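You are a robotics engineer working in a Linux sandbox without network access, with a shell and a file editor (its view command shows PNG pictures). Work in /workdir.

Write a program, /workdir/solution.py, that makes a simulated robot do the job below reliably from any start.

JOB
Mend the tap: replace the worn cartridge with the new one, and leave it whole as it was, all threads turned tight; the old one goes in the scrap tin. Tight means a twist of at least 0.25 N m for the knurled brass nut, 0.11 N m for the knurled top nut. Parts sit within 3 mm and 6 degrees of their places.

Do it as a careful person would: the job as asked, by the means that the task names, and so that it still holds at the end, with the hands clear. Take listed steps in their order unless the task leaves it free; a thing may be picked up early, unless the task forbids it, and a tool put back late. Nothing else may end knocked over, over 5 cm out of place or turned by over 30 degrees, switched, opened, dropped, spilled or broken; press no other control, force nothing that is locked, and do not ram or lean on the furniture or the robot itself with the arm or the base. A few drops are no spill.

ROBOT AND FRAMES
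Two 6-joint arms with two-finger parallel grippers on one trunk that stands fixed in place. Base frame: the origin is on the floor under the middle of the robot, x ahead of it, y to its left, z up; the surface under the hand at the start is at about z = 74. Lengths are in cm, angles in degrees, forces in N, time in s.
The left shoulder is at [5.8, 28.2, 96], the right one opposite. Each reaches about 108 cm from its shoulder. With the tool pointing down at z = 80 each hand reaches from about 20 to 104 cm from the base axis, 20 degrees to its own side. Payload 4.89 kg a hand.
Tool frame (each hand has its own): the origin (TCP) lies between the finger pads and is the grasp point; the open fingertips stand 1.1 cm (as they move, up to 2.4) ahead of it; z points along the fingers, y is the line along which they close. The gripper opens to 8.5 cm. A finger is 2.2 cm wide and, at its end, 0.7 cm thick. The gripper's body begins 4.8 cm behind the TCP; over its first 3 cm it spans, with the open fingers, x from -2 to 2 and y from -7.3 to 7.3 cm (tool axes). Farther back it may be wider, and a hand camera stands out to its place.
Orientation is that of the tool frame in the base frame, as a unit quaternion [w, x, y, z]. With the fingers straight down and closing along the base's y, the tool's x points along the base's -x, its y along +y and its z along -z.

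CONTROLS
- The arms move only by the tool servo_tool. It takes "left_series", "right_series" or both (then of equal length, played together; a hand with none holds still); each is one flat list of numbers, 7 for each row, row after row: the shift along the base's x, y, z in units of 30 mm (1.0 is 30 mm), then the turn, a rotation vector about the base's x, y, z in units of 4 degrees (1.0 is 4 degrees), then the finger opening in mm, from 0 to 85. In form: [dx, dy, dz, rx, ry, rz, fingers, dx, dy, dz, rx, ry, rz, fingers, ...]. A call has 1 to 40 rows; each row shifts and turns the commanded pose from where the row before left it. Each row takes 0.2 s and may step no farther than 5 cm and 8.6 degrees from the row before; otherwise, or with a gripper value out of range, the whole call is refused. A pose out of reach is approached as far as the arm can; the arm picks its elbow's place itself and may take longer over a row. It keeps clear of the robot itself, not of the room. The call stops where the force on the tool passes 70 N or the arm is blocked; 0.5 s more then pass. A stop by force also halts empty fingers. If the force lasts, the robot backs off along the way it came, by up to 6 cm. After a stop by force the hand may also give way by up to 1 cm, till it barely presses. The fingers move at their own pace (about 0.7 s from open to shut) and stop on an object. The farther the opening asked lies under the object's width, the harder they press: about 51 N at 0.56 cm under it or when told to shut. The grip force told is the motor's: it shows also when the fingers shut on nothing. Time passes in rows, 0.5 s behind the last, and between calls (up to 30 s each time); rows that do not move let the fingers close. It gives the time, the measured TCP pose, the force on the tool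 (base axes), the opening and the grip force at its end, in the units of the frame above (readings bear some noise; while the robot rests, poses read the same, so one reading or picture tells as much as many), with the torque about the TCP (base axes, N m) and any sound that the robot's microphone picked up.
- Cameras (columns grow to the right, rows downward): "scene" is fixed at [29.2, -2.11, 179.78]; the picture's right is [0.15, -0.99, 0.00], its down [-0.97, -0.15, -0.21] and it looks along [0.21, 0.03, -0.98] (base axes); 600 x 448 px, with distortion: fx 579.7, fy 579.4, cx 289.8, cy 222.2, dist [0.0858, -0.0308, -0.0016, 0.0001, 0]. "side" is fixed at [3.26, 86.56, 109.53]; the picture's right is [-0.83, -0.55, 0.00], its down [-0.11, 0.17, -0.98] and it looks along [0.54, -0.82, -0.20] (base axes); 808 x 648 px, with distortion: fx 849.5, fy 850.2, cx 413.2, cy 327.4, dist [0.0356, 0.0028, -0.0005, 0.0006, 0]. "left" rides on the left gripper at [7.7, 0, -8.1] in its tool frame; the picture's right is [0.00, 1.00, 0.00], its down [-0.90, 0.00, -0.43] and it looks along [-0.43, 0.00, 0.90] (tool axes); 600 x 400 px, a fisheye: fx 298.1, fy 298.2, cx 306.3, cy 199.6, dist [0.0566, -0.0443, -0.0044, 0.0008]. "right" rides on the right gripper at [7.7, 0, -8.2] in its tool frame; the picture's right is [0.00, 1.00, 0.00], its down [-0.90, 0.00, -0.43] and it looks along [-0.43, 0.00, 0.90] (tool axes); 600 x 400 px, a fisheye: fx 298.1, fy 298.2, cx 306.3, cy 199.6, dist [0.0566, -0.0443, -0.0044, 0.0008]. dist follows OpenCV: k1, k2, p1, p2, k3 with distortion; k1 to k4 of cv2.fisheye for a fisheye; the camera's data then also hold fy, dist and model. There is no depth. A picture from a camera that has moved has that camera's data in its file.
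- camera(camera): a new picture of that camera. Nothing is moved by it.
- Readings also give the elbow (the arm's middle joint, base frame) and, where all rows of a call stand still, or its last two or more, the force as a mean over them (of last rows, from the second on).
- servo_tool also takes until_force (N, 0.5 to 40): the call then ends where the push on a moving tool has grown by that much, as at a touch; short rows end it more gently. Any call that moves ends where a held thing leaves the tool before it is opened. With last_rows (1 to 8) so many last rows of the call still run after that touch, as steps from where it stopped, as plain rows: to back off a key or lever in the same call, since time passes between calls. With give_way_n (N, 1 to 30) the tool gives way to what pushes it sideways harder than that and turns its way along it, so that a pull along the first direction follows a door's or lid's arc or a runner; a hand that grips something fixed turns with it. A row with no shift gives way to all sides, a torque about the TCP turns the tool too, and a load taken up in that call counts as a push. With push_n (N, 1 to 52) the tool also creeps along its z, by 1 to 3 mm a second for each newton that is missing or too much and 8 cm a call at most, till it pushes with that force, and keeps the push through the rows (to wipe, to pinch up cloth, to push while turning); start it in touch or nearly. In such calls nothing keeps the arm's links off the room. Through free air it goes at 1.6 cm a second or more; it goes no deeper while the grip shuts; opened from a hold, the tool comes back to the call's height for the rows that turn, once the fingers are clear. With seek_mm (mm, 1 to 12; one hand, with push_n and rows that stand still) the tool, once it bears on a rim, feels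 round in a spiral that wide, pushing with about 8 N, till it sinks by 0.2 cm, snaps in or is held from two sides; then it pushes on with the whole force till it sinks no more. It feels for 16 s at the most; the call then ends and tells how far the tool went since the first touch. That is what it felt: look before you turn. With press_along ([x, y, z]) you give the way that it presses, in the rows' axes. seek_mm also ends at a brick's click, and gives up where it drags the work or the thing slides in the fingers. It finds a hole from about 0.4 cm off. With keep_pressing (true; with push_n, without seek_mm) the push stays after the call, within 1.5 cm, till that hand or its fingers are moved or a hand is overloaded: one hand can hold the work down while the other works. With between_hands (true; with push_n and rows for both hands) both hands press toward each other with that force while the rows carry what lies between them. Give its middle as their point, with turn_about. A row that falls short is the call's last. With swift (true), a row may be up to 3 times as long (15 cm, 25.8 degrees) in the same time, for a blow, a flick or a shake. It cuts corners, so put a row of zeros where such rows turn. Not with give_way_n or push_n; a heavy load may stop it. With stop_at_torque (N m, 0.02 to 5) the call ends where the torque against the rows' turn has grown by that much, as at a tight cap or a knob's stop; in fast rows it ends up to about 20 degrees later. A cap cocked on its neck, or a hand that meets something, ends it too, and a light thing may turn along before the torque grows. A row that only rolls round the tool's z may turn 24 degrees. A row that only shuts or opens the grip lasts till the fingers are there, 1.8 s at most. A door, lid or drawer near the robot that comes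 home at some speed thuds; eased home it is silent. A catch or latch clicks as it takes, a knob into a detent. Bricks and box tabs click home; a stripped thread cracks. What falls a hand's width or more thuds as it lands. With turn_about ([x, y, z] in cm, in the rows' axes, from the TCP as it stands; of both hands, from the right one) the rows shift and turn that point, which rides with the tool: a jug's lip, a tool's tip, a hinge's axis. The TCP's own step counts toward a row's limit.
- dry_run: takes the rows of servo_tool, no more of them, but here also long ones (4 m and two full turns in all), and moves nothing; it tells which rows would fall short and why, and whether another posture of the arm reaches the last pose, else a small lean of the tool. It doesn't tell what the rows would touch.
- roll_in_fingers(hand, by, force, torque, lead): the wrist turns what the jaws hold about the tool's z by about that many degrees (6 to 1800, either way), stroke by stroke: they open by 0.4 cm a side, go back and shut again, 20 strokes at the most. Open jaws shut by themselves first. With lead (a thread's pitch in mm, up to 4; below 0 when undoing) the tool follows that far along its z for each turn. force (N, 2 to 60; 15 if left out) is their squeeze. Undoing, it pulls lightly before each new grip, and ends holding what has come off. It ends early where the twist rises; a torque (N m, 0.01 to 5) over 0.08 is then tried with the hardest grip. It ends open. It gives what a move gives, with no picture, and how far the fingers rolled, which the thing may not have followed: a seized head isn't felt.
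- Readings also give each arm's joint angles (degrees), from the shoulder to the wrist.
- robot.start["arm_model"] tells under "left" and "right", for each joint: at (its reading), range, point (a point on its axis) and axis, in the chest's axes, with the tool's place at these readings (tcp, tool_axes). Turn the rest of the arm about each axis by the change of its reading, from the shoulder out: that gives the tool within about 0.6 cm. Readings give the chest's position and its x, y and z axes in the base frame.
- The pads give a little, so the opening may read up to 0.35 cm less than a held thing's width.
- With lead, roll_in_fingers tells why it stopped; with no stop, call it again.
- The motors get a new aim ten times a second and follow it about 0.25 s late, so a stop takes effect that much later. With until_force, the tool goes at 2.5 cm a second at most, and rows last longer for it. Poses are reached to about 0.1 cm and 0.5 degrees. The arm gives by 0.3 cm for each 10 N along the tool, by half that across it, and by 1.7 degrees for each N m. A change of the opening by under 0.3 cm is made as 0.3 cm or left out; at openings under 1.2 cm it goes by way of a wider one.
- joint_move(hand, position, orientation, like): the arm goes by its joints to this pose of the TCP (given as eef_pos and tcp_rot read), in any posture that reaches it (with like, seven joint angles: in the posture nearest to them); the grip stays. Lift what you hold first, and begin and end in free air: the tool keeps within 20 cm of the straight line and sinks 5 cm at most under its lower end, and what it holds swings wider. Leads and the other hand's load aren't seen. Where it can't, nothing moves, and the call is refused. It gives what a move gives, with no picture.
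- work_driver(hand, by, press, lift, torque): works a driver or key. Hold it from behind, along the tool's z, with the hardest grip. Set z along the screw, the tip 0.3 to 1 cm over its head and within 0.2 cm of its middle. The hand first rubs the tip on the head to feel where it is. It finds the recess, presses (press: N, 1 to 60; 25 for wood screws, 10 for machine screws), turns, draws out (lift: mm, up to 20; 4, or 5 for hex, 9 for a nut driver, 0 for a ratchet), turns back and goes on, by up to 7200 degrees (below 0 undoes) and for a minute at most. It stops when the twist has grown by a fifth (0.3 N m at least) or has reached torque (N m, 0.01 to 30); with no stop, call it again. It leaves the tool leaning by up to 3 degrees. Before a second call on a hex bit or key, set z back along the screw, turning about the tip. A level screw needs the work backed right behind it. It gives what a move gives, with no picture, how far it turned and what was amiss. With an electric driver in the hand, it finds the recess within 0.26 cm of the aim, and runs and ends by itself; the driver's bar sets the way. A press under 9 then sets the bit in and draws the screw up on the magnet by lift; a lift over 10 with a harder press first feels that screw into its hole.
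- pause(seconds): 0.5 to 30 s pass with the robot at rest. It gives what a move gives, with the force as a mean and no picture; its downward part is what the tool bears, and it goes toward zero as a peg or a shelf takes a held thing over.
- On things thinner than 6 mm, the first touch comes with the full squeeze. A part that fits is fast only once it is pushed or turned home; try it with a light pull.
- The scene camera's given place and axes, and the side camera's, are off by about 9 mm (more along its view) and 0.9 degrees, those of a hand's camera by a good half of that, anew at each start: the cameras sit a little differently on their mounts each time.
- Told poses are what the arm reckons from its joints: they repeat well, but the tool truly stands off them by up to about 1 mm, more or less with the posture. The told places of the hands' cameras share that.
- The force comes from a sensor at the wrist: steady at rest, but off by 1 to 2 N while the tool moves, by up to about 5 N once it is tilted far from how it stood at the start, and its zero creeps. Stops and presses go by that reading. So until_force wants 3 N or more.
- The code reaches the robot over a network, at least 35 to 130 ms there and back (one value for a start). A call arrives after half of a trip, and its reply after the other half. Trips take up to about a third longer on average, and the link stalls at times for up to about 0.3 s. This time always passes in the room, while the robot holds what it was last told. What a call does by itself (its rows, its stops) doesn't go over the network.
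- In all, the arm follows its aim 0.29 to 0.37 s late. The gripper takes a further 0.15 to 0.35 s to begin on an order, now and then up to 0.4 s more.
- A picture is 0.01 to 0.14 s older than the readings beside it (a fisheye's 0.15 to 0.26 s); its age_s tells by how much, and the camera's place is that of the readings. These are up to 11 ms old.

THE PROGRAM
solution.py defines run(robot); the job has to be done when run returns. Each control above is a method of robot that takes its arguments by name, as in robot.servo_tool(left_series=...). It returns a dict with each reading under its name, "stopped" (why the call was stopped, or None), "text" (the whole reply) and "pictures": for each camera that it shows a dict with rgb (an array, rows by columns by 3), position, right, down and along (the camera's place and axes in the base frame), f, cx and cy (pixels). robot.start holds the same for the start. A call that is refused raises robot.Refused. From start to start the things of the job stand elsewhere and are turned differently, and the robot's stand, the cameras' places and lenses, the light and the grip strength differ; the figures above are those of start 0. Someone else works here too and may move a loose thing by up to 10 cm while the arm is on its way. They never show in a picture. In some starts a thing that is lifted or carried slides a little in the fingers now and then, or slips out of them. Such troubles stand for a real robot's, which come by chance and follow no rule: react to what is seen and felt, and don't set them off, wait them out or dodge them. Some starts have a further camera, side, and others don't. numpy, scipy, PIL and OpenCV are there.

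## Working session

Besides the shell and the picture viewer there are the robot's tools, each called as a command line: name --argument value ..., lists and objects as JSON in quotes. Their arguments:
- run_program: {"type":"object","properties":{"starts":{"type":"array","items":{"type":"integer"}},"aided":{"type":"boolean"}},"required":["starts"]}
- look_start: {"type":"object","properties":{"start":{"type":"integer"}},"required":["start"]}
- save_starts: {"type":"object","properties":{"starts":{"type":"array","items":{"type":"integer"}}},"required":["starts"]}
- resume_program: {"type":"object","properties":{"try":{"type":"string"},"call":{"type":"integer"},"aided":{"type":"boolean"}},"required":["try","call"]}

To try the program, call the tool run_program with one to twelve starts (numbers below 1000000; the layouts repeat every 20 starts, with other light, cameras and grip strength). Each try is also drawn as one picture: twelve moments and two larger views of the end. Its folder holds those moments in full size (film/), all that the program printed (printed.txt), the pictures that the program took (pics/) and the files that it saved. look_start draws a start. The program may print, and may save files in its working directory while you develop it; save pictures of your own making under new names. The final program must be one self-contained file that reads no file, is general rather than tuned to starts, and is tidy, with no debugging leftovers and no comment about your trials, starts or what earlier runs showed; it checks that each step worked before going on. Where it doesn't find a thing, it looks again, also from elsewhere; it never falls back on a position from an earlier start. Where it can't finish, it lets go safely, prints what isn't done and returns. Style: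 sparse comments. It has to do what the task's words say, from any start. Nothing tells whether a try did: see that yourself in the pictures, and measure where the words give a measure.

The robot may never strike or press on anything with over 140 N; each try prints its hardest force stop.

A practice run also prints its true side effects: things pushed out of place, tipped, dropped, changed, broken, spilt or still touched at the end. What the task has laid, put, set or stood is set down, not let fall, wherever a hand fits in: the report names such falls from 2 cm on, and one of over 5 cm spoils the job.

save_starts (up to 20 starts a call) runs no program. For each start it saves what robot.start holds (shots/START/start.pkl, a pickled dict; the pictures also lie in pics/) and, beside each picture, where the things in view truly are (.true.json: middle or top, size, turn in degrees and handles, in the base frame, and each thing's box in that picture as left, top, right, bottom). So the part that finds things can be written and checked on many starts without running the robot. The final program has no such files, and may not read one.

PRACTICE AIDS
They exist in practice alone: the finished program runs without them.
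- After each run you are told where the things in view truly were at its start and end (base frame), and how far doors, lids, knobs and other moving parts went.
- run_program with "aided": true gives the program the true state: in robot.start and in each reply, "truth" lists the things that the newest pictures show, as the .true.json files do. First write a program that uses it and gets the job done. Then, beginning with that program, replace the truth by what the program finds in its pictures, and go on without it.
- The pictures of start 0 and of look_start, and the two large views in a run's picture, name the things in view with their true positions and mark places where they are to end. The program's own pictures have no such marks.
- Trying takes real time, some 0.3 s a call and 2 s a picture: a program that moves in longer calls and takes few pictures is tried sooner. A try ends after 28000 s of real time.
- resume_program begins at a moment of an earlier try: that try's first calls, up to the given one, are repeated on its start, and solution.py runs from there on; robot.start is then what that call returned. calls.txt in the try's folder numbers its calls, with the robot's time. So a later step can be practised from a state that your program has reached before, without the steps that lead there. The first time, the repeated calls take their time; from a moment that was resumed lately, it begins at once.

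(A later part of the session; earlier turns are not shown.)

```bash
cd /workdir && sed -n 420,840p src/e_job.py
```

```text
        arm.opening = grasp.opening
        self.go(path[-1], trim=True)
        self.close_in(*path[-2::-1], grasp.pose)
        self.bench.remove(grasp.part)
        self.grip(grasp, squeeze)
        self.snap("gripped", grasp.part)  # DEV
        arm.move(*path, step=1.2)
        self.check_grip()

    def set_down(self, pose):
        arm, grasp = self.arm, self.grasp
        self.go(raised(pose, 3.5))
        self.snap("carried", grasp.part)  # DEV
        miss = self.lower(pose[2], below=0.8)
        note("set down", grasp.part.name, pose, miss)  # DEV
        if miss > (4.2 if grasp.part is HANDLE else 2.1):
            arm.move(raised(pose, HOVER))
            self.bench.put(f"something at {pose[:2].round()}", standing(pose, self.bench.table), cylinder(3, 0, 3))
            raise Setback(f"something is in the way of the {grasp.part.name}")
        self.release()
        self.bench.put(grasp.part, grasp.place_at(pose))
        arm.move(raised(pose, HOVER), step=1.5)

    def park(self, in_tin=False):
        """Set down what the hand holds, the way up that it was taken."""
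        pose = self.parking(self.grasp, self.grasp.pose[4], self.arm.pose[3], in_tin)
        if pose is None and in_tin:
            return self.park()
        if pose is None:
            raise Setback(f"there is no free place for the {self.grasp.part.name}")
        self.set_down(pose)

    def tip_up(self, part, place, turn, in_tin=False):
        """Move a loose part to a better place, tipping it toward upright on the way; False if there is no room."""
        goals = [0] if place.lean < 45 else [0, 90] if place.lean < 135 else [180] if part is HANDLE else [90, 180]
        for goal in [*goals, None]:
            for grasp, tilt in (self.spare_grasps(part, place) if goal is None else self.odd_grasps(part, place, goal))[:4]:
                pose = self.parking(grasp, tilt, grasp.pose[3] + turn, in_tin)
                if pose is not None:
                    note("rearrange", part.name, goal, grasp.pose, grasp.way, pose)  # DEV
                    self.pick(grasp)
                    self.set_down(pose)
                    return True
        return False

    def turn_over(self, place):
        """Stand the upturned handle on the tip of its lever and swing the hub down about that tip."""
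        for grasp in self.hub_grasps(place):
            yaw, tilt = grasp.pose[3], grasp.pose[4] - np.copysign(90, grasp.pose[4])
            upright = standing((0, 0), 0, place.turn + 180)
            final = Grasp(HANDLE, upright, pinch_pose(HANDLE, upright, yaw, tilt, tilt))
            pose = self.parking(final, tilt, yaw)
            if pose is None:
                continue
            lever = final.place_at(pose).axes[:, 0] * [1, 1, 0]
            swing = [LEVER_TIP * (np.sin(angle) * lever + [0, 0, 1 - np.cos(angle)]) for angle in np.radians(range(8, 73, 8))]
            start = grasp.pose_over(final.place_at(pose).at + LEVER_TIP * lever, *pose[3:])
            if self.sweep([raised(start, 3.5), start, *(shifted(start, -way) for way in swing)], 0.3, opening=grasp.opening) < 0.3:
                continue
            note("flip", grasp.pose, grasp.way, start, pose)  # DEV
            self.pick(grasp, 0.3)
            self.go(raised(start, 3.5))
            self.snap("carried", HANDLE)  # DEV
            miss = self.lower(start[2], 6.0, below=1.5)
            start = raised(self.arm.pose, -0.15)
            self.arm.move(*(shifted(start, -way) for way in swing), until_force=30)
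            note("swung", miss, self.arm.pose - start, self.arm.force, self.arm.gap)  # DEV
            self.snap("swung", HANDLE)  # DEV
            self.release()
            self.bench.put(HANDLE, final.place_at(pose))
            self.arm.move(raised(self.arm.pose, HOVER), step=1.5)
            return True
        return False

    def drag(self, part):
        """Draw a part that the fingers cannot get round toward the open, with the fingertips on top of it."""
        arm, bench = self.arm, self.bench
        cloud, centre = bench.clouds[part], bench.places[part].apply(middle(part))
        body, openness = solid(part, bench.places[part]), bench.openness(part, arm.base)
        least = min(0.2, bench.clearance(body, PARTS) - 0.15)
        ways = [way for way in at_height(np.concatenate([length * heading(YAWS[1:]) for length in (2.5, 5, 8)]), 0.0)
                if centre[0] + way[0] > min(bench.edge() + 2.5, centre[0])
                and all(bench.clearance(body + [*(share * way), 0], PARTS) >= least for share in np.linspace(0, 1, 9))]
        ways.sort(key=lambda way: -openness[bench.cells(centre + way)])
        tops = [point for point in cloud if point[2] > cloud[norm((cloud - point)[:, :2]) < 1.2, 2].max() - 0.1]
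        tops.sort(key=lambda point: norm((point - centre)[:2]))
        poses = [np.array([*(top + [0, 0, finger_drop(tilt)] - fingertips(0) * attitude(yaw, tilt)[:, 2]), yaw, tilt])
                 for tilt in (0, -20, 20, -40, 40, -60, 60) for top in tops[::len(tops) // 12 + 1] for yaw in YAWS]
        options = dict(opening=0.0, ignore=(part,))
        poses = [pose for pose in poses if self.sweep([pose, raised(pose, 1), backed(pose, 6)], 0.3, **options) > 0.3]
        for way, pose in product(ways, poses):
            if self.sweep([shifted(backed(pose, 6), way), shifted(pose, way), pose], 0.3, **options) > 0.3:
                note("drag", part.name, pose, way)  # DEV
                arm.opening = 0.0
                self.go(backed(pose, 6), trim=True)
                self.close_in(raised(pose, 1))
                self.lower(pose[2], below=0.8, step=0.15)
                arm.move(raised(arm.pose, -0.15), rest=1)
                arm.move(shifted(arm.pose, way), step=0.4, until_force=15)
                bench.put(part, bench.places[part].nudged(at_height(arm.pose - pose, 0.0)))
                arm.move(backed(arm.pose, 6), step=1.0)
                return True
        return False

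    def rearrange(self, part, turn=0.0, in_tin=False):
        """Move a loose part, in as many steps as it takes, into the tin or to where it stands upright and free."""
        bench = self.bench
        for moves in range(8):
            place = self.inspect(part, bench.places[part], (SEEN + GLIMPSED) / 2)
            if place is None:
                bench.remove(part)
                raise Setback(f"the {part.name} is not where it was")
            bench.put(part, place)
            if moves and (bench.in_tin(bench.clouds[part]) if in_tin else self.plain_grasp(part, place)):
                return
            if not (in_tin and self.tip_up(part, place, turn, in_tin)
                    or part is HANDLE and place.lean > 135 and self.turn_over(place)
                    or self.tip_up(part, place, turn)
                    or self.drag(part)):
                break
        raise Setback(f"the hand cannot get at the {part.name}")

    def take(self, part, yaws=YAWS):
        """Pick up a standing part from straight above, after a last look; False if there is no room for that."""
        known = self.bench.places[part]
        grasp = self.plain_grasp(part, known, yaws)
        if grasp is None:
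            return False
        self.arm.opening = grasp.opening
        self.go(raised(grasp.pose, HOVER))
        place, score = follow(part, [self.arm.look()], known, 1.6)
        note("see", part.name, place.at, place.turn, score)  # DEV
        if score < SEEN:
            self.bench.remove(part)
            raise Setback(f"the {part.name} is not where it was")
        self.bench.put(part, place)
        if norm(place.at - known.at) > 0.6:
            raise Setback(f"the {part.name} has shifted")
        self.pick(Grasp(part, place, grip_pose(part, place, grasp.pose[3] + wrap(place.turn - known.turn))))
        return True


class Job(Worker):
    """The steps of the repair."""

    # ---- threads ----

    def twist(self, count=1):
        readings = [self.arm.read("wrist_torque")[2]]
        for _ in range(count - 1):
            self.arm.send([self.arm.row()])
            readings.append(self.arm.read("wrist_torque")[2])
        return float(np.mean(readings))

    def new_stroke(self, z, yaw):
        """Let go of a nut, turn the hand back and grip again; returns the torque sensor's zero."""
        arm, grasp = self.arm, self.grasp
        self.release(1.0)
        arm.move(arm.at(yaw=yaw), arm.at(z=z, yaw=yaw))
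        arm.trim()
        zero = self.twist()
        self.grip(grasp)
        return zero

    def comes_free(self):
        arm = self.arm
        start, before = arm.pose.copy(), arm.read("eef_pos")[2]
        arm.move(arm.at(z=before + 0.4), rest=1)
        if arm.read("eef_pos")[2] > before + 0.25:
            return True
        arm.move(start)
        return False

    def unscrew(self, part, low, high):
        arm, base = self.arm, self.arm.pose[2]
        for turned in np.arange(high - low, 2200, high - low):
            if arm.move(arm.at(yaw=high)):
                break
            self.check_grip()
            if turned >= 700 and self.comes_free():
                return
            self.new_stroke(base + part.pitch * min(turned / 360, 3), low)
        raise Setback(f"the {part.name} does not come off")

    def tighten(self, part, low, high):
        """Run a nut down its thread, the last part in short steps, till the wrist feels that it is tight."""
        arm, base = self.arm, self.arm.pose[2]
        zeros, turned, twist, slow = [self.twist(2)], 0.0, 0.0, False
        arm.move(arm.at(z=base - 0.12))
        while turned < 1500:
            before = arm.pose[3]
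            if slow or turned > 1030:
                arm.move(arm.at(yaw=before - (3 if twist > 0.3 * part.twist else 6)), rest=1)
            else:
                goal = arm.at(yaw=max(low, before - (1040 - turned)))
                slow = bool(arm.move(goal, turn_step=16, rest=1, stop_at_torque=max(0.8 * part.twist, 0.2)))
            turned += before - arm.pose[3]
            twist = self.twist() - np.median(zeros[-5:])
            note("twist", part.name, turned, twist, arm.force, float(arm.read("grip_force")), slow)  # DEV
            if twist > part.twist and self.twist(3) - np.median(zeros[-5:]) > 0.9 * part.twist:
                return
            if slow and abs(twist) < 0.2 * part.twist:
                slow = False
            if arm.pose[3] < low + 3:
                zeros.append(self.new_stroke(base - part.pitch * min(turned / 360, 3), high))
        raise Setback(f"the {part.name} does not tighten")

    # ---- taking apart ----

    def pull_off(self, part):
        arm, bench = self.arm, self.bench
        place = bench.places[part]
        arm.opening = part.width + 1.8
        screwed = part.pitch and norm(place.at[:2] - bench.tap[:2]) < 0.4
        if screwed:
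            yaw, high = self.stroke_range(arm.opening)
        else:
            yaw = self.tap_yaw(arm.opening, 15, wrap(place.turn + 180) + HANDLE_GRIPS if part is HANDLE else YAWS)
        grasp = Grasp(part, place, grip_pose(part, place, yaw))
        hover = raised(grasp.pose, max(bench.table + TAP_HOVER - grasp.pose[2], 3.0) + (part in CARTRIDGES))
        self.go(hover, trim=True)
        self.close_in(grasp.pose)
        self.grip(grasp)
        if screwed:
            self.unscrew(part, yaw, high)
        self.snap("gripped", part)  # DEV
        arm.move(arm.at(z=arm.pose[2] + 1.8), step=0.3)
        note("pulled", part.name, arm.force, arm.gap)  # DEV
        self.check_grip()
        bench.remove(part)
        arm.move(arm.at(z=hover[2]), step=1.2)
        self.check_grip()

    def take_off(self, part):
        if self.bench.on_tap(part):
            self.pull_off(part)
            self.park()
        elif 45 < self.bench.places[part].lean < 135:
            self.rearrange(part)

    def scrap(self, part):
        bench = self.bench
        for _ in range(4):
            if "tin" not in bench.places:
                raise Setback("the scrap tin is not to be seen")
            if bench.on_tap(part):
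                self.pull_off(part)
                self.park(in_tin=True)
            elif bench.in_tin(bench.clouds[part]):
                return
            else:
                self.rearrange(part, in_tin=True)
            self.refresh(part)
        raise Setback("the worn cartridge is not in the scrap tin")

    # ---- putting together ----

    def read_lug(self):
        """Look straight down on the new cartridge, and note which way its lug points; False if that fails."""
        arm, bench = self.arm, self.bench
        arm.opening = 4.2
        centre = bench.places[NEW].at[:2]
        poses = [np.array([*(centre + 7.4 * heading(yaw)), bench.table + height, yaw, 0])
                 for height in (12.5, 15, 18.5) for yaw in sorted(YAWS[::2], key=lambda yaw: abs(yaw - 30))]
        for pose in [pose for pose in poses if self.margin(pose) > 1.3][:3]:
            self.go(pose)
            shot = arm.look()
            place, score = follow(NEW, [shot], bench.places[NEW], 1.0)
            found = find_lug(shot, place.at, bench.table + SHOULDER)
            note("lug", place.at, score, found)  # DEV
            if found:
                bench.put(NEW, standing(found[0], bench.table, found[1]))
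                return True
        return False

    def fetch(self, part):
        """Take a part so that it can go on the tap the way round that it belongs."""
        bench = self.bench
        self.take_off(part)
        at_tap = np.array([yaw for yaw in YAWS[1:-1] if self.tap_room(part.width + 1.8, yaw) > 1.0])
        for _ in range(5):
            known = part is not NEW or (self.plain_grasp(NEW, bench.places[NEW]) and self.read_lug())
            turn = wrap(180 - bench.places[part].turn)
            if known and not part.pitch and self.take(part, wrap(at_tap - turn)):
                return
            if part is not NEW and self.take(part):
                return
            self.rearrange(part, turn * (part is NEW))
        raise Setback(f"the {part.name} cannot be taken the right way round")

    def slide(self):
        """How far the held part has slid down in the fingers."""
        grasp, pose = self.grasp, self.arm.measured()
        shots, place = [self.arm.look()], grasp.place_at(pose)
        rough, _ = scan(grasp.part, shots, place, at_height(np.zeros((23, 2)), np.linspace(-1.8, 0.4, 23)))
        drop = place.at[2] - refine(grasp.part, shots, rough, FREE[[2]])[0].at[2]
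        note("slide", grasp.part.name, drop, refine(grasp.part, shots, rough, FREE[[2]])[1])  # DEV
        return drop if drop > 0.25 else 0.0

    def ease_on(self, z):
        """Lower the held part to a height, trying round about where it catches on an edge."""
        arm, aim = self.arm, self.arm.pose.copy()
        slack = 0.32 + 1.3 * self.slide()
        tries = [(0, 0, 0)] + [(*(radius * heading(angle)), turn) for radius, first in ((0.12, 0), (0.22, 30))
                               for angle, turn in zip(first + np.array([0, 180, 60, 240, 120, 300]), (0, 0, 3, -3, -3, 3))]
        for dx, dy, turn in tries:
            if dx or dy:
                arm.move(raised(arm.pose, 0.5))
                arm.move([aim[0] + dx, aim[1] + dy, arm.pose[2], aim[3] + turn, 0], rest=1)
                arm.trim()
            miss = self.lower(z, 6.0, above=0.5 + slack, below=0.4)
            note("ease", self.grasp.part.name, dx, dy, turn, miss)  # DEV
            self.check_grip()
            if miss < slack:
                arm.pose[:2] = aim[:2]
                return
        arm.move(arm.at(z=aim[2]), step=1.2)
        raise Setback(f"the {self.grasp.part.name} does not go on")

    def press_home(self, part, face, opening):
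        """Push a part down with the fingertips on one of its faces; returns how far it still stands proud."""
        arm, z = self.arm, self.bench.table + part.seat + face + fingertips(opening)
        self.release(1.0)
        arm.move(arm.at(z=z + 3.5))
        arm.fingers(opening)
        arm.trim()
        for force in (32, 48):
            self.lower(z, above=2.5, below=0.3)
            arm.push(force)
            note("pushed", part.name, arm.pose[2] - z, arm.force)  # DEV
            arm.move(raised(arm.pose, 1.2))
            arm.trim()
            proud = self.feel(part.seat + face, opening)
            note("proud", part.name, proud)  # DEV
            if proud < 0.07:
                break
        return proud

    def put_on(self, part):
        arm, bench = self.arm, self.bench
        self.fetch(part)
        yaw = wrap(arm.pose[3] + 180 - self.grasp.place_at(arm.pose).turn)
        if part.pitch:
            low, yaw = self.stroke_range(self.grasp.opening)
        elif part in (DOME, RING) and self.tap_room(self.grasp.opening, yaw) < 0.9:
            yaw = self.tap_yaw(self.grasp.opening, arm.pose[3])
        self.go(raised(self.over_tap(yaw), part is NEW), trim=True)
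        home = bench.table + part.seat + part.hold
        self.ease_on(home + (3.2 if part is NEW else 3 * part.pitch))
        bench.put(part, bench.seat(part))
        if part is NEW:
            self.lower(home, 15, below=0.2)
            proud = self.press_home(part, NECK_TOP, 1.6)
        elif part is DOME:
            proud = self.press_home(part, part.height, 2.9)
        elif part.pitch:
            if arm.pose[2] > home + 3 * part.pitch + 0.2:
                self.new_stroke(home + 3 * part.pitch, yaw)
            self.tighten(part, low, yaw)
            self.release()
            arm.move(raised(arm.pose, 3))
            opening = 0.0 if part is TOP_NUT else 2.9
            arm.fingers(opening)
            proud = self.feel(part.seat + part.height, opening)
        else:
            proud = 0.0
            self.release()
        note("fitted", part.name, proud)  # DEV
        arm.move(arm.at(z=bench.table + TAP_HOVER))
        self.snap("after", part)  # DEV
        if proud > 0.25:
            bench.put(part, bench.seat(part).nudged((0, 0, proud)))
            raise Setback(f"the {part.name} does not sit home")

    # ---- the whole job ----

    def recover(self):
        """Set down what is still held, and get the hand clear."""
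        arm, grasp = self.arm, self.grasp
        if grasp and (abs(arm.gap - grasp.width) > 0.35 or grasp.part in self.bench.places):
            self.release(1.0)
        if self.grasp:
            self.park()
        if self.bench:
            self.back_off()

    def attempt(self, step, *parts):
        for again in range(7):
            try:
                if again:
                    self.recover()
                if parts:
                    self.refresh(*parts)
                return step(*parts)
            except Setback as setback:
                print(f"trying again: {setback}")
                note("SETBACK", setback)  # DEV
        raise Failed("too many setbacks")

    def steps(self):
        return ([("look the bench over", self.survey)]
                + [(f"take off the {part.name}", self.take_off, part) for part in STACK]
                + [("put the worn cartridge in the scrap tin", self.scrap, WORN)]
                + [(f"fit the {part.name}", self.put_on, part) for part in (NEW, *reversed(STACK))]
                + [("check the scrap tin", self.scrap, WORN)])


def run(robot):
    job = Job(robot)
    steps = job.steps()
    try:
        while steps:
            note("STEP", steps[0][0])  # DEV
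            job.attempt(*steps[0][1:])
            steps.pop(0)
        print("The tap is mended.")
    except (Failed, robot.Refused) as trouble:
        note("FAILED", trouble)  # DEV
        print(f"Stopped: {trouble}. Not done: {'; '.join(step[0] for step in steps)}.")
        with suppress(Setback, robot.Refused):
            job.recover()
```

```bash
cd /workdir && cat src/c_arm.py src/b2_fit.py
```

```text
class Arm:
    """One arm: its commanded pose, its moves and its shape."""

    def __init__(self, robot, side):
        self.robot, self.side, self.reply = robot, side, robot.start
        self.inward = 1.0 if side == "right" else -1.0
        self.base = np.array(robot.start["chest position"]) + robot.start["arm_model"][side]["point"][0]
        self.mount, self.loaded = np.zeros(6), False
        self.pose = np.zeros(5)
        self.pose = self.measured()
        self.opening = min(self.gap, 8.5)

    def read(self, name):
        return np.array(self.reply[f"{self.side}_{name}"], float)

    @property
    def gap(self):
        return float(self.read("finger_gap"))

    @property
    def force(self):
        return self.read("mean force" if f"{self.side}_mean force" in self.reply else "ft_force")

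    @property
    def axes(self):
        w, x, y, z = self.read("tcp_rot")
        return Rotation.from_quat([x, y, z, w]).as_matrix()

    def measured(self):
        axes = self.axes
        yaw = self.pose[3] + wrap(bearing(axes[:, 1]) - 90 - self.pose[3])
        return np.array([*self.read("eef_pos"), yaw, np.degrees(np.arctan2(-axes[2, 0], -axes[2, 2]))])

    def row(self, shift=(0, 0, 0), turn=(0, 0, 0)):
        return [*(np.array(shift) / 3), *(np.array(turn) / 4), 10 * self.opening]

    def rows_to(self, goal, step=3.0, turn_step=8.0):
        start, change = self.pose, np.array(goal, float) - self.pose
        if norm(change[:3]) > 1e-6 or abs(change[4]) > 1e-6:
            turn_step = min(turn_step, 8.0)
        count = int(np.ceil(max(norm(change[:3]) / step, norm(change[3:]) / turn_step) - 1e-6))
        turns = [attitude(*(start + change * i / max(count, 1))[3:]) for i in range(count + 1)]
        self.pose = start + change
        return [self.row(change[:3] / count, Rotation.from_matrix(b @ a.T).as_rotvec(degrees=True))
                for a, b in zip(turns, turns[1:])]

    def send(self, rows, **options):
        """Play rows; returns why they were stopped, if they were."""
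        for i in range(0, len(rows), 40):
            series = [float(value) for row in rows[i:i + 40] for value in row]
            self.reply = self.robot.servo_tool(**{f"{self.side}_series": series}, **options)
            stopped = self.reply["stopped"]
            if stopped:
                now = self.measured()
                self.pose = np.where(np.abs(now - self.pose) > [0.2, 0.2, 0, 1, 1], now, self.pose)
                return stopped
        return None

    def move(self, *goals, step=3.0, turn_step=22.0, rest=0, **options):
        rows = []
        for goal in goals:
            leg = self.rows_to(goal, step, turn_step)
            rows += [self.row()] * bool(rows and leg) + leg
        stopped = self.send(rows + [self.row()] * rest, **options)
        if stopped and "left the tool" in stopped:
            if self.loaded:
                raise Setback("it slipped out of the fingers")
            return self.move(goals[-1], step=step, turn_step=turn_step, rest=rest, **options)
        return stopped

    def at(self, z=None, yaw=None):
        pose = self.pose.copy()
        pose[2:4] = pose[2] if z is None else z, pose[3] if yaw is None else yaw
        return pose

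    def trim(self, slack=1.0):
        """Take out what the hand stands off its commanded pose."""
        for _ in range(2):
            shift = self.pose[:3] - self.read("eef_pos")
            turn = Rotation.from_matrix(attitude(*self.pose[3:]) @ self.axes.T).as_rotvec(degrees=True)
            if norm(shift) < 0.07 * slack and norm(turn) < 0.6 * slack:
                return
            if norm(shift) > 1.5 or norm(turn) > 6:
                raise Setback("the hand did not get where it was sent")
            self.send([self.row(0.7 * shift, 0.7 * turn), self.row()])

    def push(self, force):
        self.send([self.row()] * 12, push_n=force)
        self.pose[2] = self.read("eef_pos")[2]

    def fingers(self, opening):
        self.opening = float(np.clip(opening, 0, 8.5))
        self.send([self.row()])

    def look(self):
        return Shot(self.robot.camera(camera=self.side)["pictures"][self.side], self.mount)

    def joints(self, pose):
        """Centres of shoulder, elbow and wrist joints, or None where the pose is out of easy reach."""
        along = attitude(*pose[3:])[:, 2]
        wrist = pose[:3] - 24.2 * along
        span = norm((wrist - self.base)[:2])
        if span < 30:
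            return None
        pan = bearing(wrist - self.base) - self.inward * np.degrees(np.arcsin(13.4 / span))
        out, side = at_height(heading(pan), 0.0), at_height(heading(pan + 90), 0.0)
        bend = np.cross(along, side)
        middle = wrist - 10 * bend / norm(bend)
        first = middle - 12.7 * self.inward * side
        shoulder = self.base + 0.7 * self.inward * side
        reach = norm(first - shoulder)
        if not 30 < reach < 80.6 or abs(pose[3] - pan) > 168:
            return None
        line = (first - shoulder) / reach
        run = (42.5 ** 2 - 39.2 ** 2 + reach ** 2) / (2 * reach)
        return shoulder, shoulder + run * line + np.sqrt(42.5 ** 2 - run ** 2) * np.cross(line, side), first, middle, wrist

    def spheres(self, pose, opening, load=()):
        """Spheres [x, y, z, radius] that cover hand, load and forearm; None where out of reach."""
        joints = self.joints(pose)
        if joints is None:
            return None
        _, elbow, first, middle, wrist = joints
        half, tip = opening / 2, fingertips(opening)
        finger = [(x, half + 0.35, tip - z, 0.5) for x in (-0.7, 0.7) for z in (0.45, 1.3, 2.2, 3.1)]
        finger += [(0, half + 0.9, tip - 4.6, 1.4), (0, half + 1.6, tip - 6.3, 1.6), (0, 4.2 + 0.3 * half, -6.2, 1.8)]
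        finger += [(x, y, z, 0.9) for x in (-1.2, 1.2) for y, z in ((half + 0.7, tip - 6), (half / 2 + 1, -6))]
        hand = finger + [(x, -y, z, r) for x, y, z, r in finger]
        hand += [(x, y, -z, 2.4) for x in (-2.7, 2.2) for y in (-2, 2) for z in (10.2, 13)]
        hand += [(0, 0, -z, 4.2) for z in (9.3, 15, 18, 21)] + [(8.0, 0, -9.0, 2.2), (5.5, 0, -11, 1.5), *load]
        hand = np.array(hand)
        hand[:, :3] = pose[:3] + hand[:, :3] @ attitude(*pose[3:]).T
        links = np.concatenate([np.linspace(wrist, middle + 0.3 * (middle - wrist), 4), np.linspace(middle, first, 3),
                                np.linspace(first, elbow, 9)])
        return np.concatenate([hand, at_radius(links, 5.2)])


def at_radius(points, radius):
    return np.column_stack([points, np.full(len(points), radius)])


def fingertips(opening):
    """How far the fingertips stand ahead of the grasp point."""
    return float(np.interp(opening, [0, 2.4, 4.1, 5.4, 7.0, 8.5], [2.4, 2.33, 2.2, 2.0, 1.65, 1.1]))


class Place(namedtuple("Place", "at axes")):
    """Where a thing is: the middle of its underside, and its axes (lever, side, top) as columns."""

    def apply(self, points):
        return self.at + np.asarray(points) @ self.axes.T

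    def carry(self, inner):
        return Place(self.apply(inner.at), self.axes @ inner.axes)

    def inverse(self):
        return Place(-self.at @ self.axes, self.axes.T)

    def nudged(self, shift, turn=(0, 0, 0), about=(0, 0, 0)):
        """Shifted, and turned by a rotation vector about one of its own points."""
        axes = Rotation.from_rotvec(np.radians(turn)).as_matrix() @ self.axes
        return Place(self.apply(about) + shift - axes @ about, axes)

    @property
    def turn(self):
        return bearing(self.axes[:, 0])

    @property
    def lean(self):
        return np.degrees(np.arccos(np.clip(self.axes[2, 2], -1, 1)))


def standing(xy, z, turn=0.0, lean=0.0):
    return Place(at_height(xy, z), attitude(turn, lean) * [-1, 1, -1])


def hand_frame(pose):
    return Place(pose[:3], attitude(*pose[3:]))


def girth(part, z):
    """Outer radius of a part at some height above its underside."""
    radii, heights = np.transpose(part.profile)
    return np.interp(z, heights, radii)


def lever_half(x):
    return 1.15 - 0.03 * x


@cache
def edges(part):
    """Pieces of edge: middle, run, the normals of the two faces that meet there, and whether it shows as a line."""
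    profile = np.array(part.profile, float)
    slopes = np.diff(profile, axis=0)
    normals = slopes[:, ::-1] * [1, -1] / norm(slopes)[:, None]
    pieces = []

    def round_about(section, angles):
        return at_height(section[0] * heading(angles), section[1])

    for corner, before, after in zip(profile[1:-1], normals, normals[1:]):
        count = int(corner[0] * 14) + 4
        angles = np.arange(count) * 360 / count
        line = not 0.8 < before @ after < 0.999
        pieces.append([round_about(corner, angles), round_about((corner[0] * 2 * np.pi / count, 0), angles + 90),
                       round_about(before, angles), round_about(after, angles), np.full(count, line)])
    angles = np.arange(0, 360, 10.0)
    for start, slope, normal in zip(profile, slopes, normals):
        count = int(np.ceil(norm(slope) / 0.45)) * (normal[0] > 0.1)
        for share in (np.arange(count) + 0.5) / max(count, 1):
            pieces.append([round_about(start + share * slope, angles), round_about(slope / count, angles),
                           round_about(normal, angles - 5), round_about(normal, angles + 5), np.zeros(36, bool)])
    if part is HANDLE:
        lines = [((x, s * lever_half(x)), (0.45, -0.014 * s)) for x in np.arange(2.1, 8.2, 0.45) for s in (-1, 1)]
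        middles, runs = np.swapaxes(lines + [((LEVER_TIP, y), (0, 0.45)) for y in (-0.45, 0, 0.45)], 0, 1)
        for z, up in zip(LEVER, (-1, 1)):
            face = np.tile([0, 0, up], (len(middles), 1))
            pieces.append([at_height(middles, z), at_height(runs, 0.0), face, face, np.ones(len(middles), bool)])
    return [np.concatenate(column) for column in zip(*pieces)]


def edge_map(shot, blur):
    """Per pixel: the direction of the edge there (as a doubled angle), of length near 1 on its crest."""
    image = np.log(shot.rgb.astype(np.float32) + 25)
    gx, gy = (ndimage.gaussian_filter(image, (blur, blur, 0), order) for order in ((0, 1, 0), (1, 0, 0)))
    field = np.stack([(gx * gx - gy * gy).mean(-1), (2 * gx * gy).mean(-1)], -1)
    strength = np.sqrt(norm(field)) + 1e-6
    crest = ndimage.maximum_filter(strength, int(2 * blur) * 2 + 1) + 0.02 / blur
    return field / (strength * crest)[..., None]


class Outline:
    """The edges of a part that the given pictures can show while it stays near a place."""

    def __init__(self, part, place, shots, blur):
        middles, runs, first, second, lines = edges(part)
        self.views = []
        for shot in shots:
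            sight = place.inverse().apply(shot.place) - middles
            front = np.stack([np.sum(sight * first, 1) > 0, np.sum(sight * second, 1) > 0])
            shown = np.where(lines, front.any(0), front[0] != front[1])
            way = middles + sight / norm(sight)[:, None] * np.array([0.3, 0.7, 1.2, 2, 3, 4.5])[:, None, None]
            shown &= np.all(norm(way[..., :2]) > girth(part, way[..., 2]) - 0.08, 0)
            pixels = shot.project(place.apply(middles[shown]))
            run = shot.project(place.apply(middles[shown] + 0.01 * runs[shown])) - pixels
            across = heading(2 * bearing(run.T) + 180) * norm(run)[:, None]
            self.views.append((shot, shot.edge_map(blur), middles[shown], across))
        self.length = sum(norm(view[3]).sum() for view in self.views) + 1e-9

    def score(self, place, shifts=((0, 0, 0),)):
        total = 0
        for shot, image, middles, across in self.views:
            found = shot.sample(place.apply(middles) + np.array(shifts)[:, None], image)
            total = total + np.maximum(np.sum(found * across, -1), 0).sum(-1)
        return total / self.length


FREE = np.diag([1, 1, 1, 20, 20, 20.0])


def refine(part, shots, place, moves, blurs=(2.0, 1.0)):
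    """Fit a part's edges to the pictures; each row of `moves` is a free [shift, turn]. Returns place and score."""
    moves, about = np.array(moves, float), middle(part)
    for blur in blurs:
        outline = Outline(part, place, shots, blur)

        def moved(amounts):
            return place.nudged(*np.split(amounts @ moves, 2), about)

        simplex = np.vstack([np.zeros(len(moves)), np.eye(len(moves)) * 0.06 * blur])
        fit = minimize(lambda amounts: -outline.score(moved(amounts))[0], simplex[0], method="Nelder-Mead",
                       options=dict(initial_simplex=simplex, xatol=0.005, fatol=1e-4))
        place = moved(fit.x)
    return place, -fit.fun


@cache
def shape(part):
    """Points all over the surface of a part."""
    profile = np.array(part.profile, float)
    sections = np.concatenate([np.linspace(a, b, int(norm(b - a) / 0.5) + 2)[1:] for a, b in zip(profile, profile[1:])])
    rings = [at_height(r * heading(np.linspace(0, 360, 4 * int(r * 3.5) + 4, endpoint=False)), z) for r, z in sections]
    lever = [(x, s * lever_half(x), z) for x in np.arange(2, 8.6, 0.5) for s in (-1, 0, 1) for z in LEVER]
    return np.concatenate(rings + [lever] * (part is HANDLE))


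def middle(part):
    return np.array([2.5 if part is HANDLE else 0, 0, min(part.height / 2, 3.3)])


def resting(part, spot, turn=0.0, lean=0.0):
    """The place of a part that lies with its middle over a spot."""
    axes = standing(spot, 0, turn, lean).axes
    return Place(at_height(spot[:2] - (axes @ middle(part))[:2], spot[2] - (shape(part) @ axes[2]).min()), axes)


def scan(part, shots, place, shifts, blur=2.0):
    """The best of the given shifts of a place, and its score."""
    shifts = np.reshape(shifts, (-1, 3))
    scores = Outline(part, place, shots, blur).score(place, shifts)
    return place.nudged(shifts[scores.argmax()]), scores.max()


def follow(part, shots, place, half=1.0, blurs=(2.0, 1.0)):
    """Exact place of a part that lies about where it is thought to, and a score."""
    turns = part is HANDLE or 20 < place.lean < 160
    rough = [scan(part, shots, place.nudged(0, (0, 0, turn)), at_height(grid((0, 0), half, 0.2), 0.0), blurs[0])
             for turn in (range(-24, 25, 4) if turns else [0])]
    place, _ = max(rough, key=lambda r: r[1])
    return refine(part, shots, place, FREE[[0, 1, 5][:2 + turns]], blurs)


def locate(part, shots, spot, half, step, blurs=(2.0, 1.0), hints=()):
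    """Place of a part that has come to rest near a spot in any way, and a score."""
    if part is HANDLE:
        ways = {lean: range(0, 360, 8) for lean in (0, 180)}
    elif part in CARTRIDGES:
        ways = {0: [0], 90: range(0, 360, 8), 60: range(0, 360, 12)}
    else:
        ways = {0: [0], 90: range(0, 180, 15)} if part is RING else {0: [0], 90: range(0, 360, 15), 180: [0]}
    shifts = at_height(grid((0, 0), half, step), 0.0)
    starts = [scan(part, shots, hint, shifts, blurs[0])[0] for hint in hints]
    for lean, turns in ways.items():
        rough = [scan(part, shots, resting(part, spot, turn, lean), shifts, blurs[0]) for turn in turns]
        starts += [place for place, _ in sorted(rough, key=lambda r: -r[1])[:2]]
    fits = [refine(part, shots, place, FREE, blurs) for place in starts]
    return max(fits, key=lambda fit: fit[1] - 0.008 * min(abs(wrap(fit[0].lean, 90)), 4))


def locate_perched(part, shots, tap):
    """Place of a part that lies about level somewhere on top of the tap, and a score."""
    shifts = at_height(grid((0, 0), 2.4 if part is TOP_NUT else 1.0, 0.2), 0.0)
    turns = range(0, 360, 8) if part is HANDLE else [180]
    if part in CARTRIDGES:
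        part = part._replace(profile=((0, 4.2), (1.75, 4.2), *part.profile[2:]))
    rough = [scan(part, shots, standing(tap, tap[2] + z, turn), shifts)
             for z in np.arange(part.seat, min(part.seat + 4.5, 14), 0.3) for turn in turns]
    return refine(part, shots, max(rough, key=lambda r: r[1])[0], FREE)


def unhidden(shot, cloud):
    """Per pixel: 1 where none of a cloud of points is in view."""
    mask = np.ones(shot.rgb.shape[:2], np.uint8)
    for pixel, radius in zip(shot.project(cloud).astype(int), 0.6 * shot.K[0, 0] / norm(cloud - shot.place)):
        cv2.circle(mask, pixel.tolist(), int(radius), 0, -1)
    return mask


def changes(before, after, points, cloud):
    """How much each place looks as if something new lay there; the pictures come in pairs from the same poses."""
    total = count = 0
    for pair in zip(before, after):
        seen = np.all([shot.sample(points, unhidden(shot, cloud)) > 0.99 for shot in pair], 0)
        old, new = (np.log(shot.sample(points, cv2.GaussianBlur(shot.rgb, (0, 0), 1.0)) + 25) for shot in pair)
        new -= np.median((new - old)[seen], 0)
        beyond = new - np.clip(new, ndimage.minimum_filter(old, (3, 3, 1)), ndimage.maximum_filter(old, (3, 3, 1)))
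        change = np.clip((np.ptp(beyond, axis=-1) + 0.4 * np.abs(beyond).mean(-1) - 0.04) / 0.2, 0, 1)
        total = total + seen * change * (0.65 - 0.35 * pair[1].sample(points, woodness(pair[1])))
        count = count + seen
    return total / np.maximum(count, 1.5)
```

```bash
cd /workdir && cat src/b_see.py; cat lg.py sb.py pk.py hn.py t_dbg.py t_plan.py; ls runs/026_start156 | head -20
```

```text
def hsv(rgb):
    rgb = np.asarray(rgb, np.float32)
    return np.moveaxis(cv2.cvtColor(rgb.reshape(1, -1, 3), cv2.COLOR_RGB2HSV).reshape(rgb.shape), -1, 0)


def tint(rgb, hue, width):
    """Saturation of the pixels whose hue lies near the given one."""
    h, s, v = hsv(rgb)
    return np.clip(2.5 * (1 - np.abs(wrap(h - hue)) / width), 0, 1) * s * v / (v + 15)


def redness(rgb):
    return tint(rgb, 352, 26)


def blueness(rgb):
    return tint(rgb, 220, 32)


def chroma(rgb):
    return np.ptp(np.asarray(rgb, np.float32), axis=-1)


def ring_mean(image, step, inner, outer):
    distance = norm(grid((0, 0), outer, step))
    kernel = ((distance >= inner) & (distance <= outer)).astype(np.float32)
    return cv2.filter2D(image.astype(np.float32), -1, kernel / kernel.sum(), borderType=cv2.BORDER_CONSTANT)


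def peak(score, points):
    best = np.unravel_index(np.argmax(score), score.shape)
    return points[best], float(score[best])


def fit_circle(shot, image, centre, z, radius):
    """Centre of a level disc that stands out in `image`, and the share of its edge that is seen."""
    spokes = heading(np.arange(0, 360, 6.0))
    centre, share = np.array(centre[:2], float), 0.0
    for search in (0.35, 0.18):
        radii = radius + np.linspace(-search, search, 41)
        profile = shot.sample(at_height(centre + spokes[:, None] * radii[:, None], z), image)
        best = ndimage.gaussian_filter1d(profile, 0.9 / search, axis=1, order=1, mode="nearest").argmin(1)
        edge = centre + spokes * radii[best, None]
        fit = least_squares(lambda v: np.append(norm(edge - v[:2]) - v[2], v[2] - radius), [*centre, radius],
                            loss="cauchy", f_scale=0.03)
        centre = fit.x[:2]
        share = np.mean((np.abs(fit.fun[:-1]) < 0.07) & (best % 40 > 0))
    return centre, share


def badge_score(view, step):
    red, blue = redness(view), blueness(view)
    both = np.sqrt(np.maximum(ring_mean(red, step, 0, 0.85) * ring_mean(blue, step, 0, 0.85), 0))
    return both - 0.5 * ring_mean(red + blue, step, 1.1, 1.7)


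def find_badge(shot, near, half, z):
    """The red and blue disc on the top nut: its place on the plane z, and a score."""
    step = 0.1 if half < 8 else 0.2
    points = grid(near, half + 2, step)
    return peak(badge_score(shot.sample(at_height(points, z)), step), points)


def measure_badge(shot, near, half, z):
    rough, score = find_badge(shot, near, half, z)
    if score < 0.04:
        return None
    centre, share = fit_circle(shot, chroma(shot.rgb), rough, z, BADGE)
    return centre if share > 0.6 else None


def calibrate(shots, near, z):
    """Solve for the hand camera's mount and the badge's place from several pictures of it."""
    seen = [(shot, measure_badge(shot, near, 2.5, z)) for shot in shots]
    seen = [(shot, shot.project([*centre, z])) for shot, centre in seen if centre is not None]
    if len(seen) < 6:
        return None

    def misfit(v):
        for shot in shots:
            shot.correct(v[:6])
        errors = [shot.project([*v[6:], z]) - pixel for shot, pixel in seen]
        return np.concatenate([np.ravel(errors), v[:3] / 1.0, v[3:6] / 0.025])

    fit = least_squares(misfit, [0] * 6 + list(near[:2]), loss="soft_l1", f_scale=0.6, x_scale=[1] * 3 + [0.02] * 3 + [1] * 2)
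    errors = norm(misfit(fit.x)[:-6].reshape(-1, 2))
    return (fit.x[:6], fit.x[6:]) if np.sum(errors < 1.5) >= 6 else None


def brassiness(rgb):
    r, g, b = np.moveaxis(np.asarray(rgb, np.float32), -1, 0)
    return np.clip((2 * g - r - b) / (r + g + b + 30) * 5, 0, 1) * (r > 0.95 * g)


def woodness(shot):
    """Per pixel: 1 on bare wood, -1 on anything else, 0 where too dark to tell."""
    rgb = cv2.GaussianBlur(shot.rgb.astype(np.float32), (0, 0), 0.8)
    r, g, b = np.moveaxis(rgb + 5, -1, 0)
    warmth, yellowness, lit, clipped = np.log(r / b), np.log(g / b), rgb.max(-1) > 45, r > 251
    sure = lit & ~clipped & (warmth > np.percentile(warmth[lit], 85) - 0.2)
    wood = (warmth - np.median(warmth[sure]) + 0.25) / 0.08
    wood = np.clip(np.maximum(wood, np.where(clipped, (yellowness - np.median(yellowness[sure]) + 0.15) / 0.05, -1)), -1, 1)
    wood = np.minimum(wood, 1 - 2 * np.clip(np.maximum(4 * redness(rgb), 4 * brassiness(rgb) - 2), 0, 1))
    return wood * lit


def bare_map(shots, points, z):
    """Woodness on the plane z; a place is bare if any picture shows wood there."""
    maps = np.array([shot.sample(at_height(points, z), woodness(shot)) for shot in shots])
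    return np.where(maps.max(0) > 0, maps.max(0), maps.min(0))


def local(points, angle):
    return np.stack([points @ heading(angle), points @ heading(angle + 90)], -1)


def box_distance(points, half):
    beyond = np.abs(points) - half
    return norm(np.maximum(beyond, 0)) + np.minimum(beyond.max(-1), 0)


def match_outline(image, points, distance, size, band, angles, allowed=True):
    """Place and turn of a shape (given by its signed distance) that is low inside and high outside."""
    offsets = grid((0, 0), size + band, points[1, 0, 0] - points[0, 0, 0])

    def attempt(angle):
        d = distance(local(offsets, angle))
        weight = np.tanh(d / (0.15 * band)) * np.clip(1 - np.abs(d) / band, 0, 1)
        kernel = np.where(weight > 0, weight / weight[weight > 0].sum(), -weight / weight[weight < 0].sum())
        score = cv2.filter2D(image.astype(np.float32), -1, kernel.astype(np.float32), borderType=cv2.BORDER_CONSTANT)
        centre, value = peak(np.where(allowed, score / 2, -1), points)
        return value, angle, centre

    best, spacing = max(map(attempt, angles), key=lambda m: m[0]), angles[1] - angles[0]
    for _ in range(4):
        spacing /= 2
        best = max([best, attempt(best[1] - spacing), attempt(best[1] + spacing)], key=lambda m: m[0])
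    return best[2], best[1], best[0]


def find_leaflet(shots, tap):
    points = grid(tap[:2] + [0, 15], 45, 0.25)
    allowed = (np.abs(points[..., 0] - tap[0]) < 17) & (points[..., 1] > tap[1] + 22)
    return match_outline(bare_map(shots, points, tap[2]), points, lambda p: box_distance(p, (7.25, 21)), 22.5, 2.0,
                         np.arange(-32, 33, 4.0), allowed)


def tin_distance(points):
    return box_distance(points, 4.55) - 1.2


def find_tin(shots, tap):
    points = grid(tap, 44, 0.25)
    teal = np.mean([tint(shot.sample(at_height(points, tap[2] + 2.8)), 180, 35) for shot in shots], 0)
    wood = np.array([shot.sample(at_height(points, tap[2] + 2.8), woodness(shot)) for shot in shots])
    image = np.where(teal > 0.2, 0.5, wood.mean(0))
    allowed = (np.abs(points - tap[:2]).max(-1) < 34) & (ring_mean(wood.min(0), 0.25, 0, 4.5) < -0.4)
    return match_outline(image, points, tin_distance, 8.2, 1.5, np.arange(-45, 45, 10.0), allowed)


def find_cartridge(shots, tap):
    """Rough place of the blue body of the new cartridge, by the pictures that agree on it."""
    points = grid(tap, 43, 0.2)
    views = np.array([ring_mean(blueness(shot.sample(at_height(points, tap[2] + 2.0))), 0.2, 0, 1.8) for shot in shots])
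    views.sort(0)
    return peak(views[-2] * views[-3:].mean(0), points)[0]


def coolness(rgb):
    r, _, b = np.moveaxis(np.asarray(rgb, np.float32), -1, 0)
    return (b - r) / (b + r + 40)


def find_lug(shot, near, z):
    """Centre and lug direction of the new cartridge, seen from straight above its shoulder."""
    blue = coolness(shot.rgb)
    centre, share = fit_circle(shot, blue, near, z, 1.75)
    angles = np.arange(0, 360, 1.0)
    rim = shot.sample(at_height(centre + heading(angles)[:, None] * np.linspace(1.82, 1.98, 5)[:, None], z), blue).mean(1)
    bump = ndimage.uniform_filter1d(rim, 15, mode="wrap")
    bump -= (np.roll(bump, 20) + np.roll(bump, -20)) / 2
    top = int(bump.argmax())
    offsets = np.arange(-18, 19)
    weight = np.maximum(rim[(top + offsets) % 360] - (rim[(top + offsets) % 360].max() - bump[top] / 2) + bump[top] / 4, 0)
    others = bump[np.abs(wrap(angles - top)) > 25].max()
    if share < 0.6 or bump[top] < max(0.06, 2 * others):
        return None
    return centre, wrap(top + offsets @ weight / weight.sum())


def find_wall(shots, tap):
    points = grid(tap[:2] + [30, 10], 45, 0.5)
    allowed = (points[..., 0] > tap[0] + 27) & (points[..., 1] < tap[1] + 22)
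    return match_outline(bare_map(shots, points, tap[2]), points, lambda p: box_distance(p, (12, 22)), 25.5, 2.0,
                         np.arange(-4, 5, 4.0), allowed)
#!/usr/bin/env python3
# lg.py run_start pattern before after
import sys,re
def short(l):
    l=re.sub(r'\s+',' ',l.strip()); l=l.replace('[ ','[').replace(' ]',']').replace('.0,',',').replace('; the commanded pose is now the measured one','').replace('red pressure ','').replace(' cartridge','').replace('np.float64','').replace('array','')
    return l[:int(sys.argv[5]) if len(sys.argv)>5 else 200]
a,b=sys.argv[1].split('_'); L=[l for l in open(f'/workdir/runs/{a}_start{b}/log.txt')]
B,A=int(sys.argv[3]),int(sys.argv[4]); keep=set()
for i,l in enumerate(L):
    if re.search(sys.argv[2],l): keep|=set(range(max(0,i-B),min(len(L),i+A+1)))
print('==',sys.argv[1])
for i in sorted(keep): print(short(L[i]))
def sub(p,a,b):
    p='/workdir/src/'+p+'.py'; s=open(p).read(); assert s.count(a)>=1,(p,a); open(p,'w').write(s.replace(a,b))
def between(p,a,b,new):
    p='/workdir/src/'+p+'.py'; s=open(p).read(); i=s.index(a); j=s.index(b,i+1); open(p,'w').write(s[:i]+new+s[j:])
#!/usr/bin/env python3
# pk.py cols scale [crop=l,t,r,b] run/NNN ...   -> v/m.png
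import sys, glob, pickle, cv2, numpy as np
def path(s):
    r, n = s.split('/'); a, b = r.split('_'); g = sorted(glob.glob(f'/workdir/runs/{a}_start{b}/{n}*.pk' if n[0].isdigit() else f'/workdir/runs/{a}_start{b}/*{n}*.pk')); return g
def load(p):
    if not p.endswith('.pk'): p = path(p)[0]
    P = pickle.load(open(p, 'rb')); P['rgb'] = cv2.imdecode(P['png'], 1); P['file'] = p; return P
def mont(ims, cols, out='/workdir/v/m.png'):
    h = max(i.shape[0] for i in ims); w = max(i.shape[1] for i in ims)
    M = np.zeros((-(-len(ims) // cols) * h, cols * w, 3), np.uint8)
    for k, i in enumerate(ims): M[k // cols * h:k // cols * h + i.shape[0], k % cols * w:k % cols * w + i.shape[1]] = i
    cv2.imwrite(out, M[..., ::-1])
def label(im, t):
    im = np.ascontiguousarray(im); cv2.putText(im, t, (3, 12), 0, 0.42, (0, 0, 0), 3); cv2.putText(im, t, (3, 12), 0, 0.42, (255, 255, 0), 1); return im
if __name__ == '__main__':
    cols, sc = int(sys.argv[1]), float(sys.argv[2]); crop = None; ims = []
    for a in sys.argv[3:]:
        if a.startswith('crop='): crop = list(map(int, a[5:].split(','))); continue
        for p in path(a):
            im = load(p)['rgb']
            if crop: im = im[crop[1]:crop[3], crop[0]:crop[2]]
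            ims.append(label(cv2.resize(im, None, fx=sc, fy=sc, interpolation=cv2.INTER_CUBIC if sc > 1 else cv2.INTER_AREA), p.split('start')[1][:-3]))
    mont(ims, cols)
# offline harness
import pk, tl, numpy as np, cv2, pickle, glob, time
src=''.join(open(f'/workdir/src/{n}.py').read() for n in ('a_base','b_see','b2_fit','c_arm','d_bench','e_job'))
G={'__name__':'sol'}; exec(compile(src,'sol','exec'),G); G['note']=lambda *a: print('  note',*a) if G.get('VERB') else None
globals().update({k:v for k,v in G.items() if not k.startswith('__')})
np.set_printoptions(precision=2, suppress=True, linewidth=200)
class R: pass
def job_from(run, start_pkl=None):
    n=int(run.split('_')[1])%20
    r=R(); r.start=pickle.load(open(glob.glob(f'/workdir/shots/{n}/start.pkl')[0],'rb'))
    job=Job(r); fs=pk.path(run+'/overview'); last=pk.load(fs[5]); mount=last['mount']
    if last['side']=='left': job.arms.reverse()
    job.arm=job.arms[0]; job.arm.mount=mount
    shots=[Shot(pk.load(f),mount) for f in fs[:5]]
    t=[t for t in pk.load(fs[0])['truth']+pk.load(fs[1])['truth'] if t['name']=='chrome dome'][0]; tap=np.array([*t['centre'][:2],74.0])
    job.view_poses=[job.within_reach([*(tap+o),yaw,5]) for *o,yaw in VIEWS]
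    job.first_views=shots; job.set_up(tap,shots)
    return job,[Shot(pk.load(f),mount) for f in fs]
def draw(job,sc=4,extra=()):
    b=job.bench; im=np.where(b.bare[...,None],np.uint8([200,170,120]),np.uint8([40,40,40])); im[b.covered(b.clouds)]=(60,90,220)
    for pts,col in extra:
        if len(pts): im[b.cells(pts)]=col
    return cv2.resize(im[::-1,::-1].copy(),None,fx=sc,fy=sc,interpolation=cv2.INTER_NEAREST)
import sys; sys.argv=['x','0','0']
exec(open('t_plan.py').read().split('for run in RUNS')[0])
def setup(run):
    job,_=job_from(run); job.__class__=Sim; b=job.bench; fake(job.arm); job.arm.pose=job.view_poses[1].copy()
    for part in STACK:
        g=Grasp(part,b.places[part],grip_pose(part,b.places[part],15)); b.remove(part); b.put(part,g.place_at(job.parking(g,0,15)))
    b.remove(WORN); b.put(WORN,standing(b.tin_spots()[0],b.table+TIN_FLOOR)); return job
def case(run,part,lean,xy,turn):
    job=setup(run); b=job.bench; b.remove(part)
    if part not in CARTRIDGES: b.put(NEW,b.seat(NEW))
    b.put(part,resting(part,b.tap+[*xy,0],turn,lean)); tr=[]
    try:
        for i in range(6):
            tr.append(b.places[part].apply(middle(part))); job.arm.pose=job.view_poses[1].copy(); job.rearrange(part,0,part is WORN)
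    except Setback as e: print(e)
    pl=b.places[part]; print(run,part.name,b.tap,[(t-b.tap)[:2].round() for t in tr], [len(job.odd_grasps(part,pl,g)) for g in (0,90,180)])
    return pk.label(draw(job,3,[(np.array(tr),(255,255,0)),(b.clouds[part],(255,0,0))])[60:-60,30:-30],run)
if __name__=='__main__':
  pk.mont([case('019_3',NEW,90,(13.7,-13.7),-49),case('017_5',NEW,90,(7,1.2),-80),case('019_3',TOP_NUT,90,(-13.6,15.8),-88),case('019_7',DOME,90,(4.3,-12),-116),case('018_12',WORN,90,(2.4,-11.2),63),case('019_3',RING,90,(-7.6,-2.9),68)],3)
# offline: random resting places, is there a plan to get the part upright and handy?
import sys, time
from hn import *
RUNS='017_0 018_1 018_2 019_3 018_4 017_5 019_6 019_7 016_8 017_9 019_10 018_12 018_13 018_14 018_15 019_16 019_17 019_18 019_19'.split()
seed=int(sys.argv[1]); N=int(sys.argv[2]); only=sys.argv[3:] 
rng=np.random.default_rng(seed); log=[]
class Sim(Job):
    def snap(s,*a): pass
    def inspect(s,part,place,least=0): return resting(part,at_height(place.apply(middle(part)),s.bench.table+TIN_FLOOR*s.bench.in_tin(place.at)),place.turn) if place.lean<6 else place
    def go(s,goal,trim=False):
        if s.margin(goal)<0.1: raise Setback('no room')
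        s.route(goal); s.arm.pose=np.array(goal,float)
    def check_grip(s): pass
    def close_in(s,*p): s.arm.pose=np.array(p[-1])
    def lower(s,z,*a,**k): s.arm.pose[2]=z; return 0.0
def fake(arm):
    def move(*g,**k): arm.pose=np.array(g[-1],float)
    arm.move=move; arm.send=lambda *a,**k:None
G['note']=lambda *a: log.append(a[0]+(str(a[2]) if a[0]=='rearrange' else ''))
for run in RUNS[seed%2::2]:
    job,_=job_from(run); job.__class__=Sim; b=job.bench; fake(job.arm); job.arm.pose=job.view_poses[1].copy()
    for part in STACK:
        g=Grasp(part,b.places[part],grip_pose(part,b.places[part],15)); b.remove(part); b.put(part,g.place_at(job.parking(g,0,15)))
    b.remove(WORN); b.put(WORN,standing(b.tin_spots()[0],b.table+TIN_FLOOR))
    base=dict(b.places)
    for k in range(N):
        part=PARTS[rng.integers(7)]
        if only and part.name.split()[0] not in only: part=[p for p in PARTS if p.name.split()[0]==only[0]][0]
        for p in PARTS: b.put(p,base[p])
        b.remove(part)
        if part is not WORN and part is not NEW: b.put(NEW,b.seat(NEW))
        while True:
            lean=90 if part in CARTRIDGES else rng.choice([0,180,180,90] if part not in (HANDLE,RING) else [0,180] if part is HANDLE else [0,0,90])
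            xy=b.tap[:2]+rng.normal(0,9,2); z=b.table+TIN_FLOOR*b.in_tin(at_height(xy,74))
            if np.abs(xy-b.tap[:2]).max()<4.3: z=b.table+0.9
            pl=resting(part,at_height(xy,z),rng.uniform(-180,180),lean); pts=pl.apply(shape(part))
            if b.clearance(at_radius(pts+[0,0,0.25*(z>74.5)],0.0))>0.22 and abs(pts[:,0]-b.tap[0]).max()<17.3: break
        b.put(part,pl); log.clear(); t=time.time(); res='loop'; job.arm.pose=job.view_poses[1].copy(); job.grasp=None
        try:
            for i in range(6):
                if (b.in_tin(b.clouds[part]) if part is WORN else job.plain_grasp(part,b.places[part])): res='ok'; break
                job.arm.pose=job.view_poses[1].copy(); job.rearrange(part,0,part is WORN)
        except Setback as e: res=str(e)
        print(run,part.name,'lean',lean,(xy-b.tap[:2]).round(1),round(pl.turn),log,res,'%.0fs'%(time.time()-t),flush=True)
000_find_tap.pk
001_find_tap.pk
002_overview.pk
003_overview.pk
004_overview.pk
005_overview.pk
006_overview.pk
007_survey.pk
008_survey.pk
009_survey.pk
010_survey.pk
011_survey.pk
012_survey.pk
013_survey.pk
014_survey.pk
015_overview.pk
016_overview.pk
017_overview.pk
018_gripped_top.pk
019_carried_top.pk
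```

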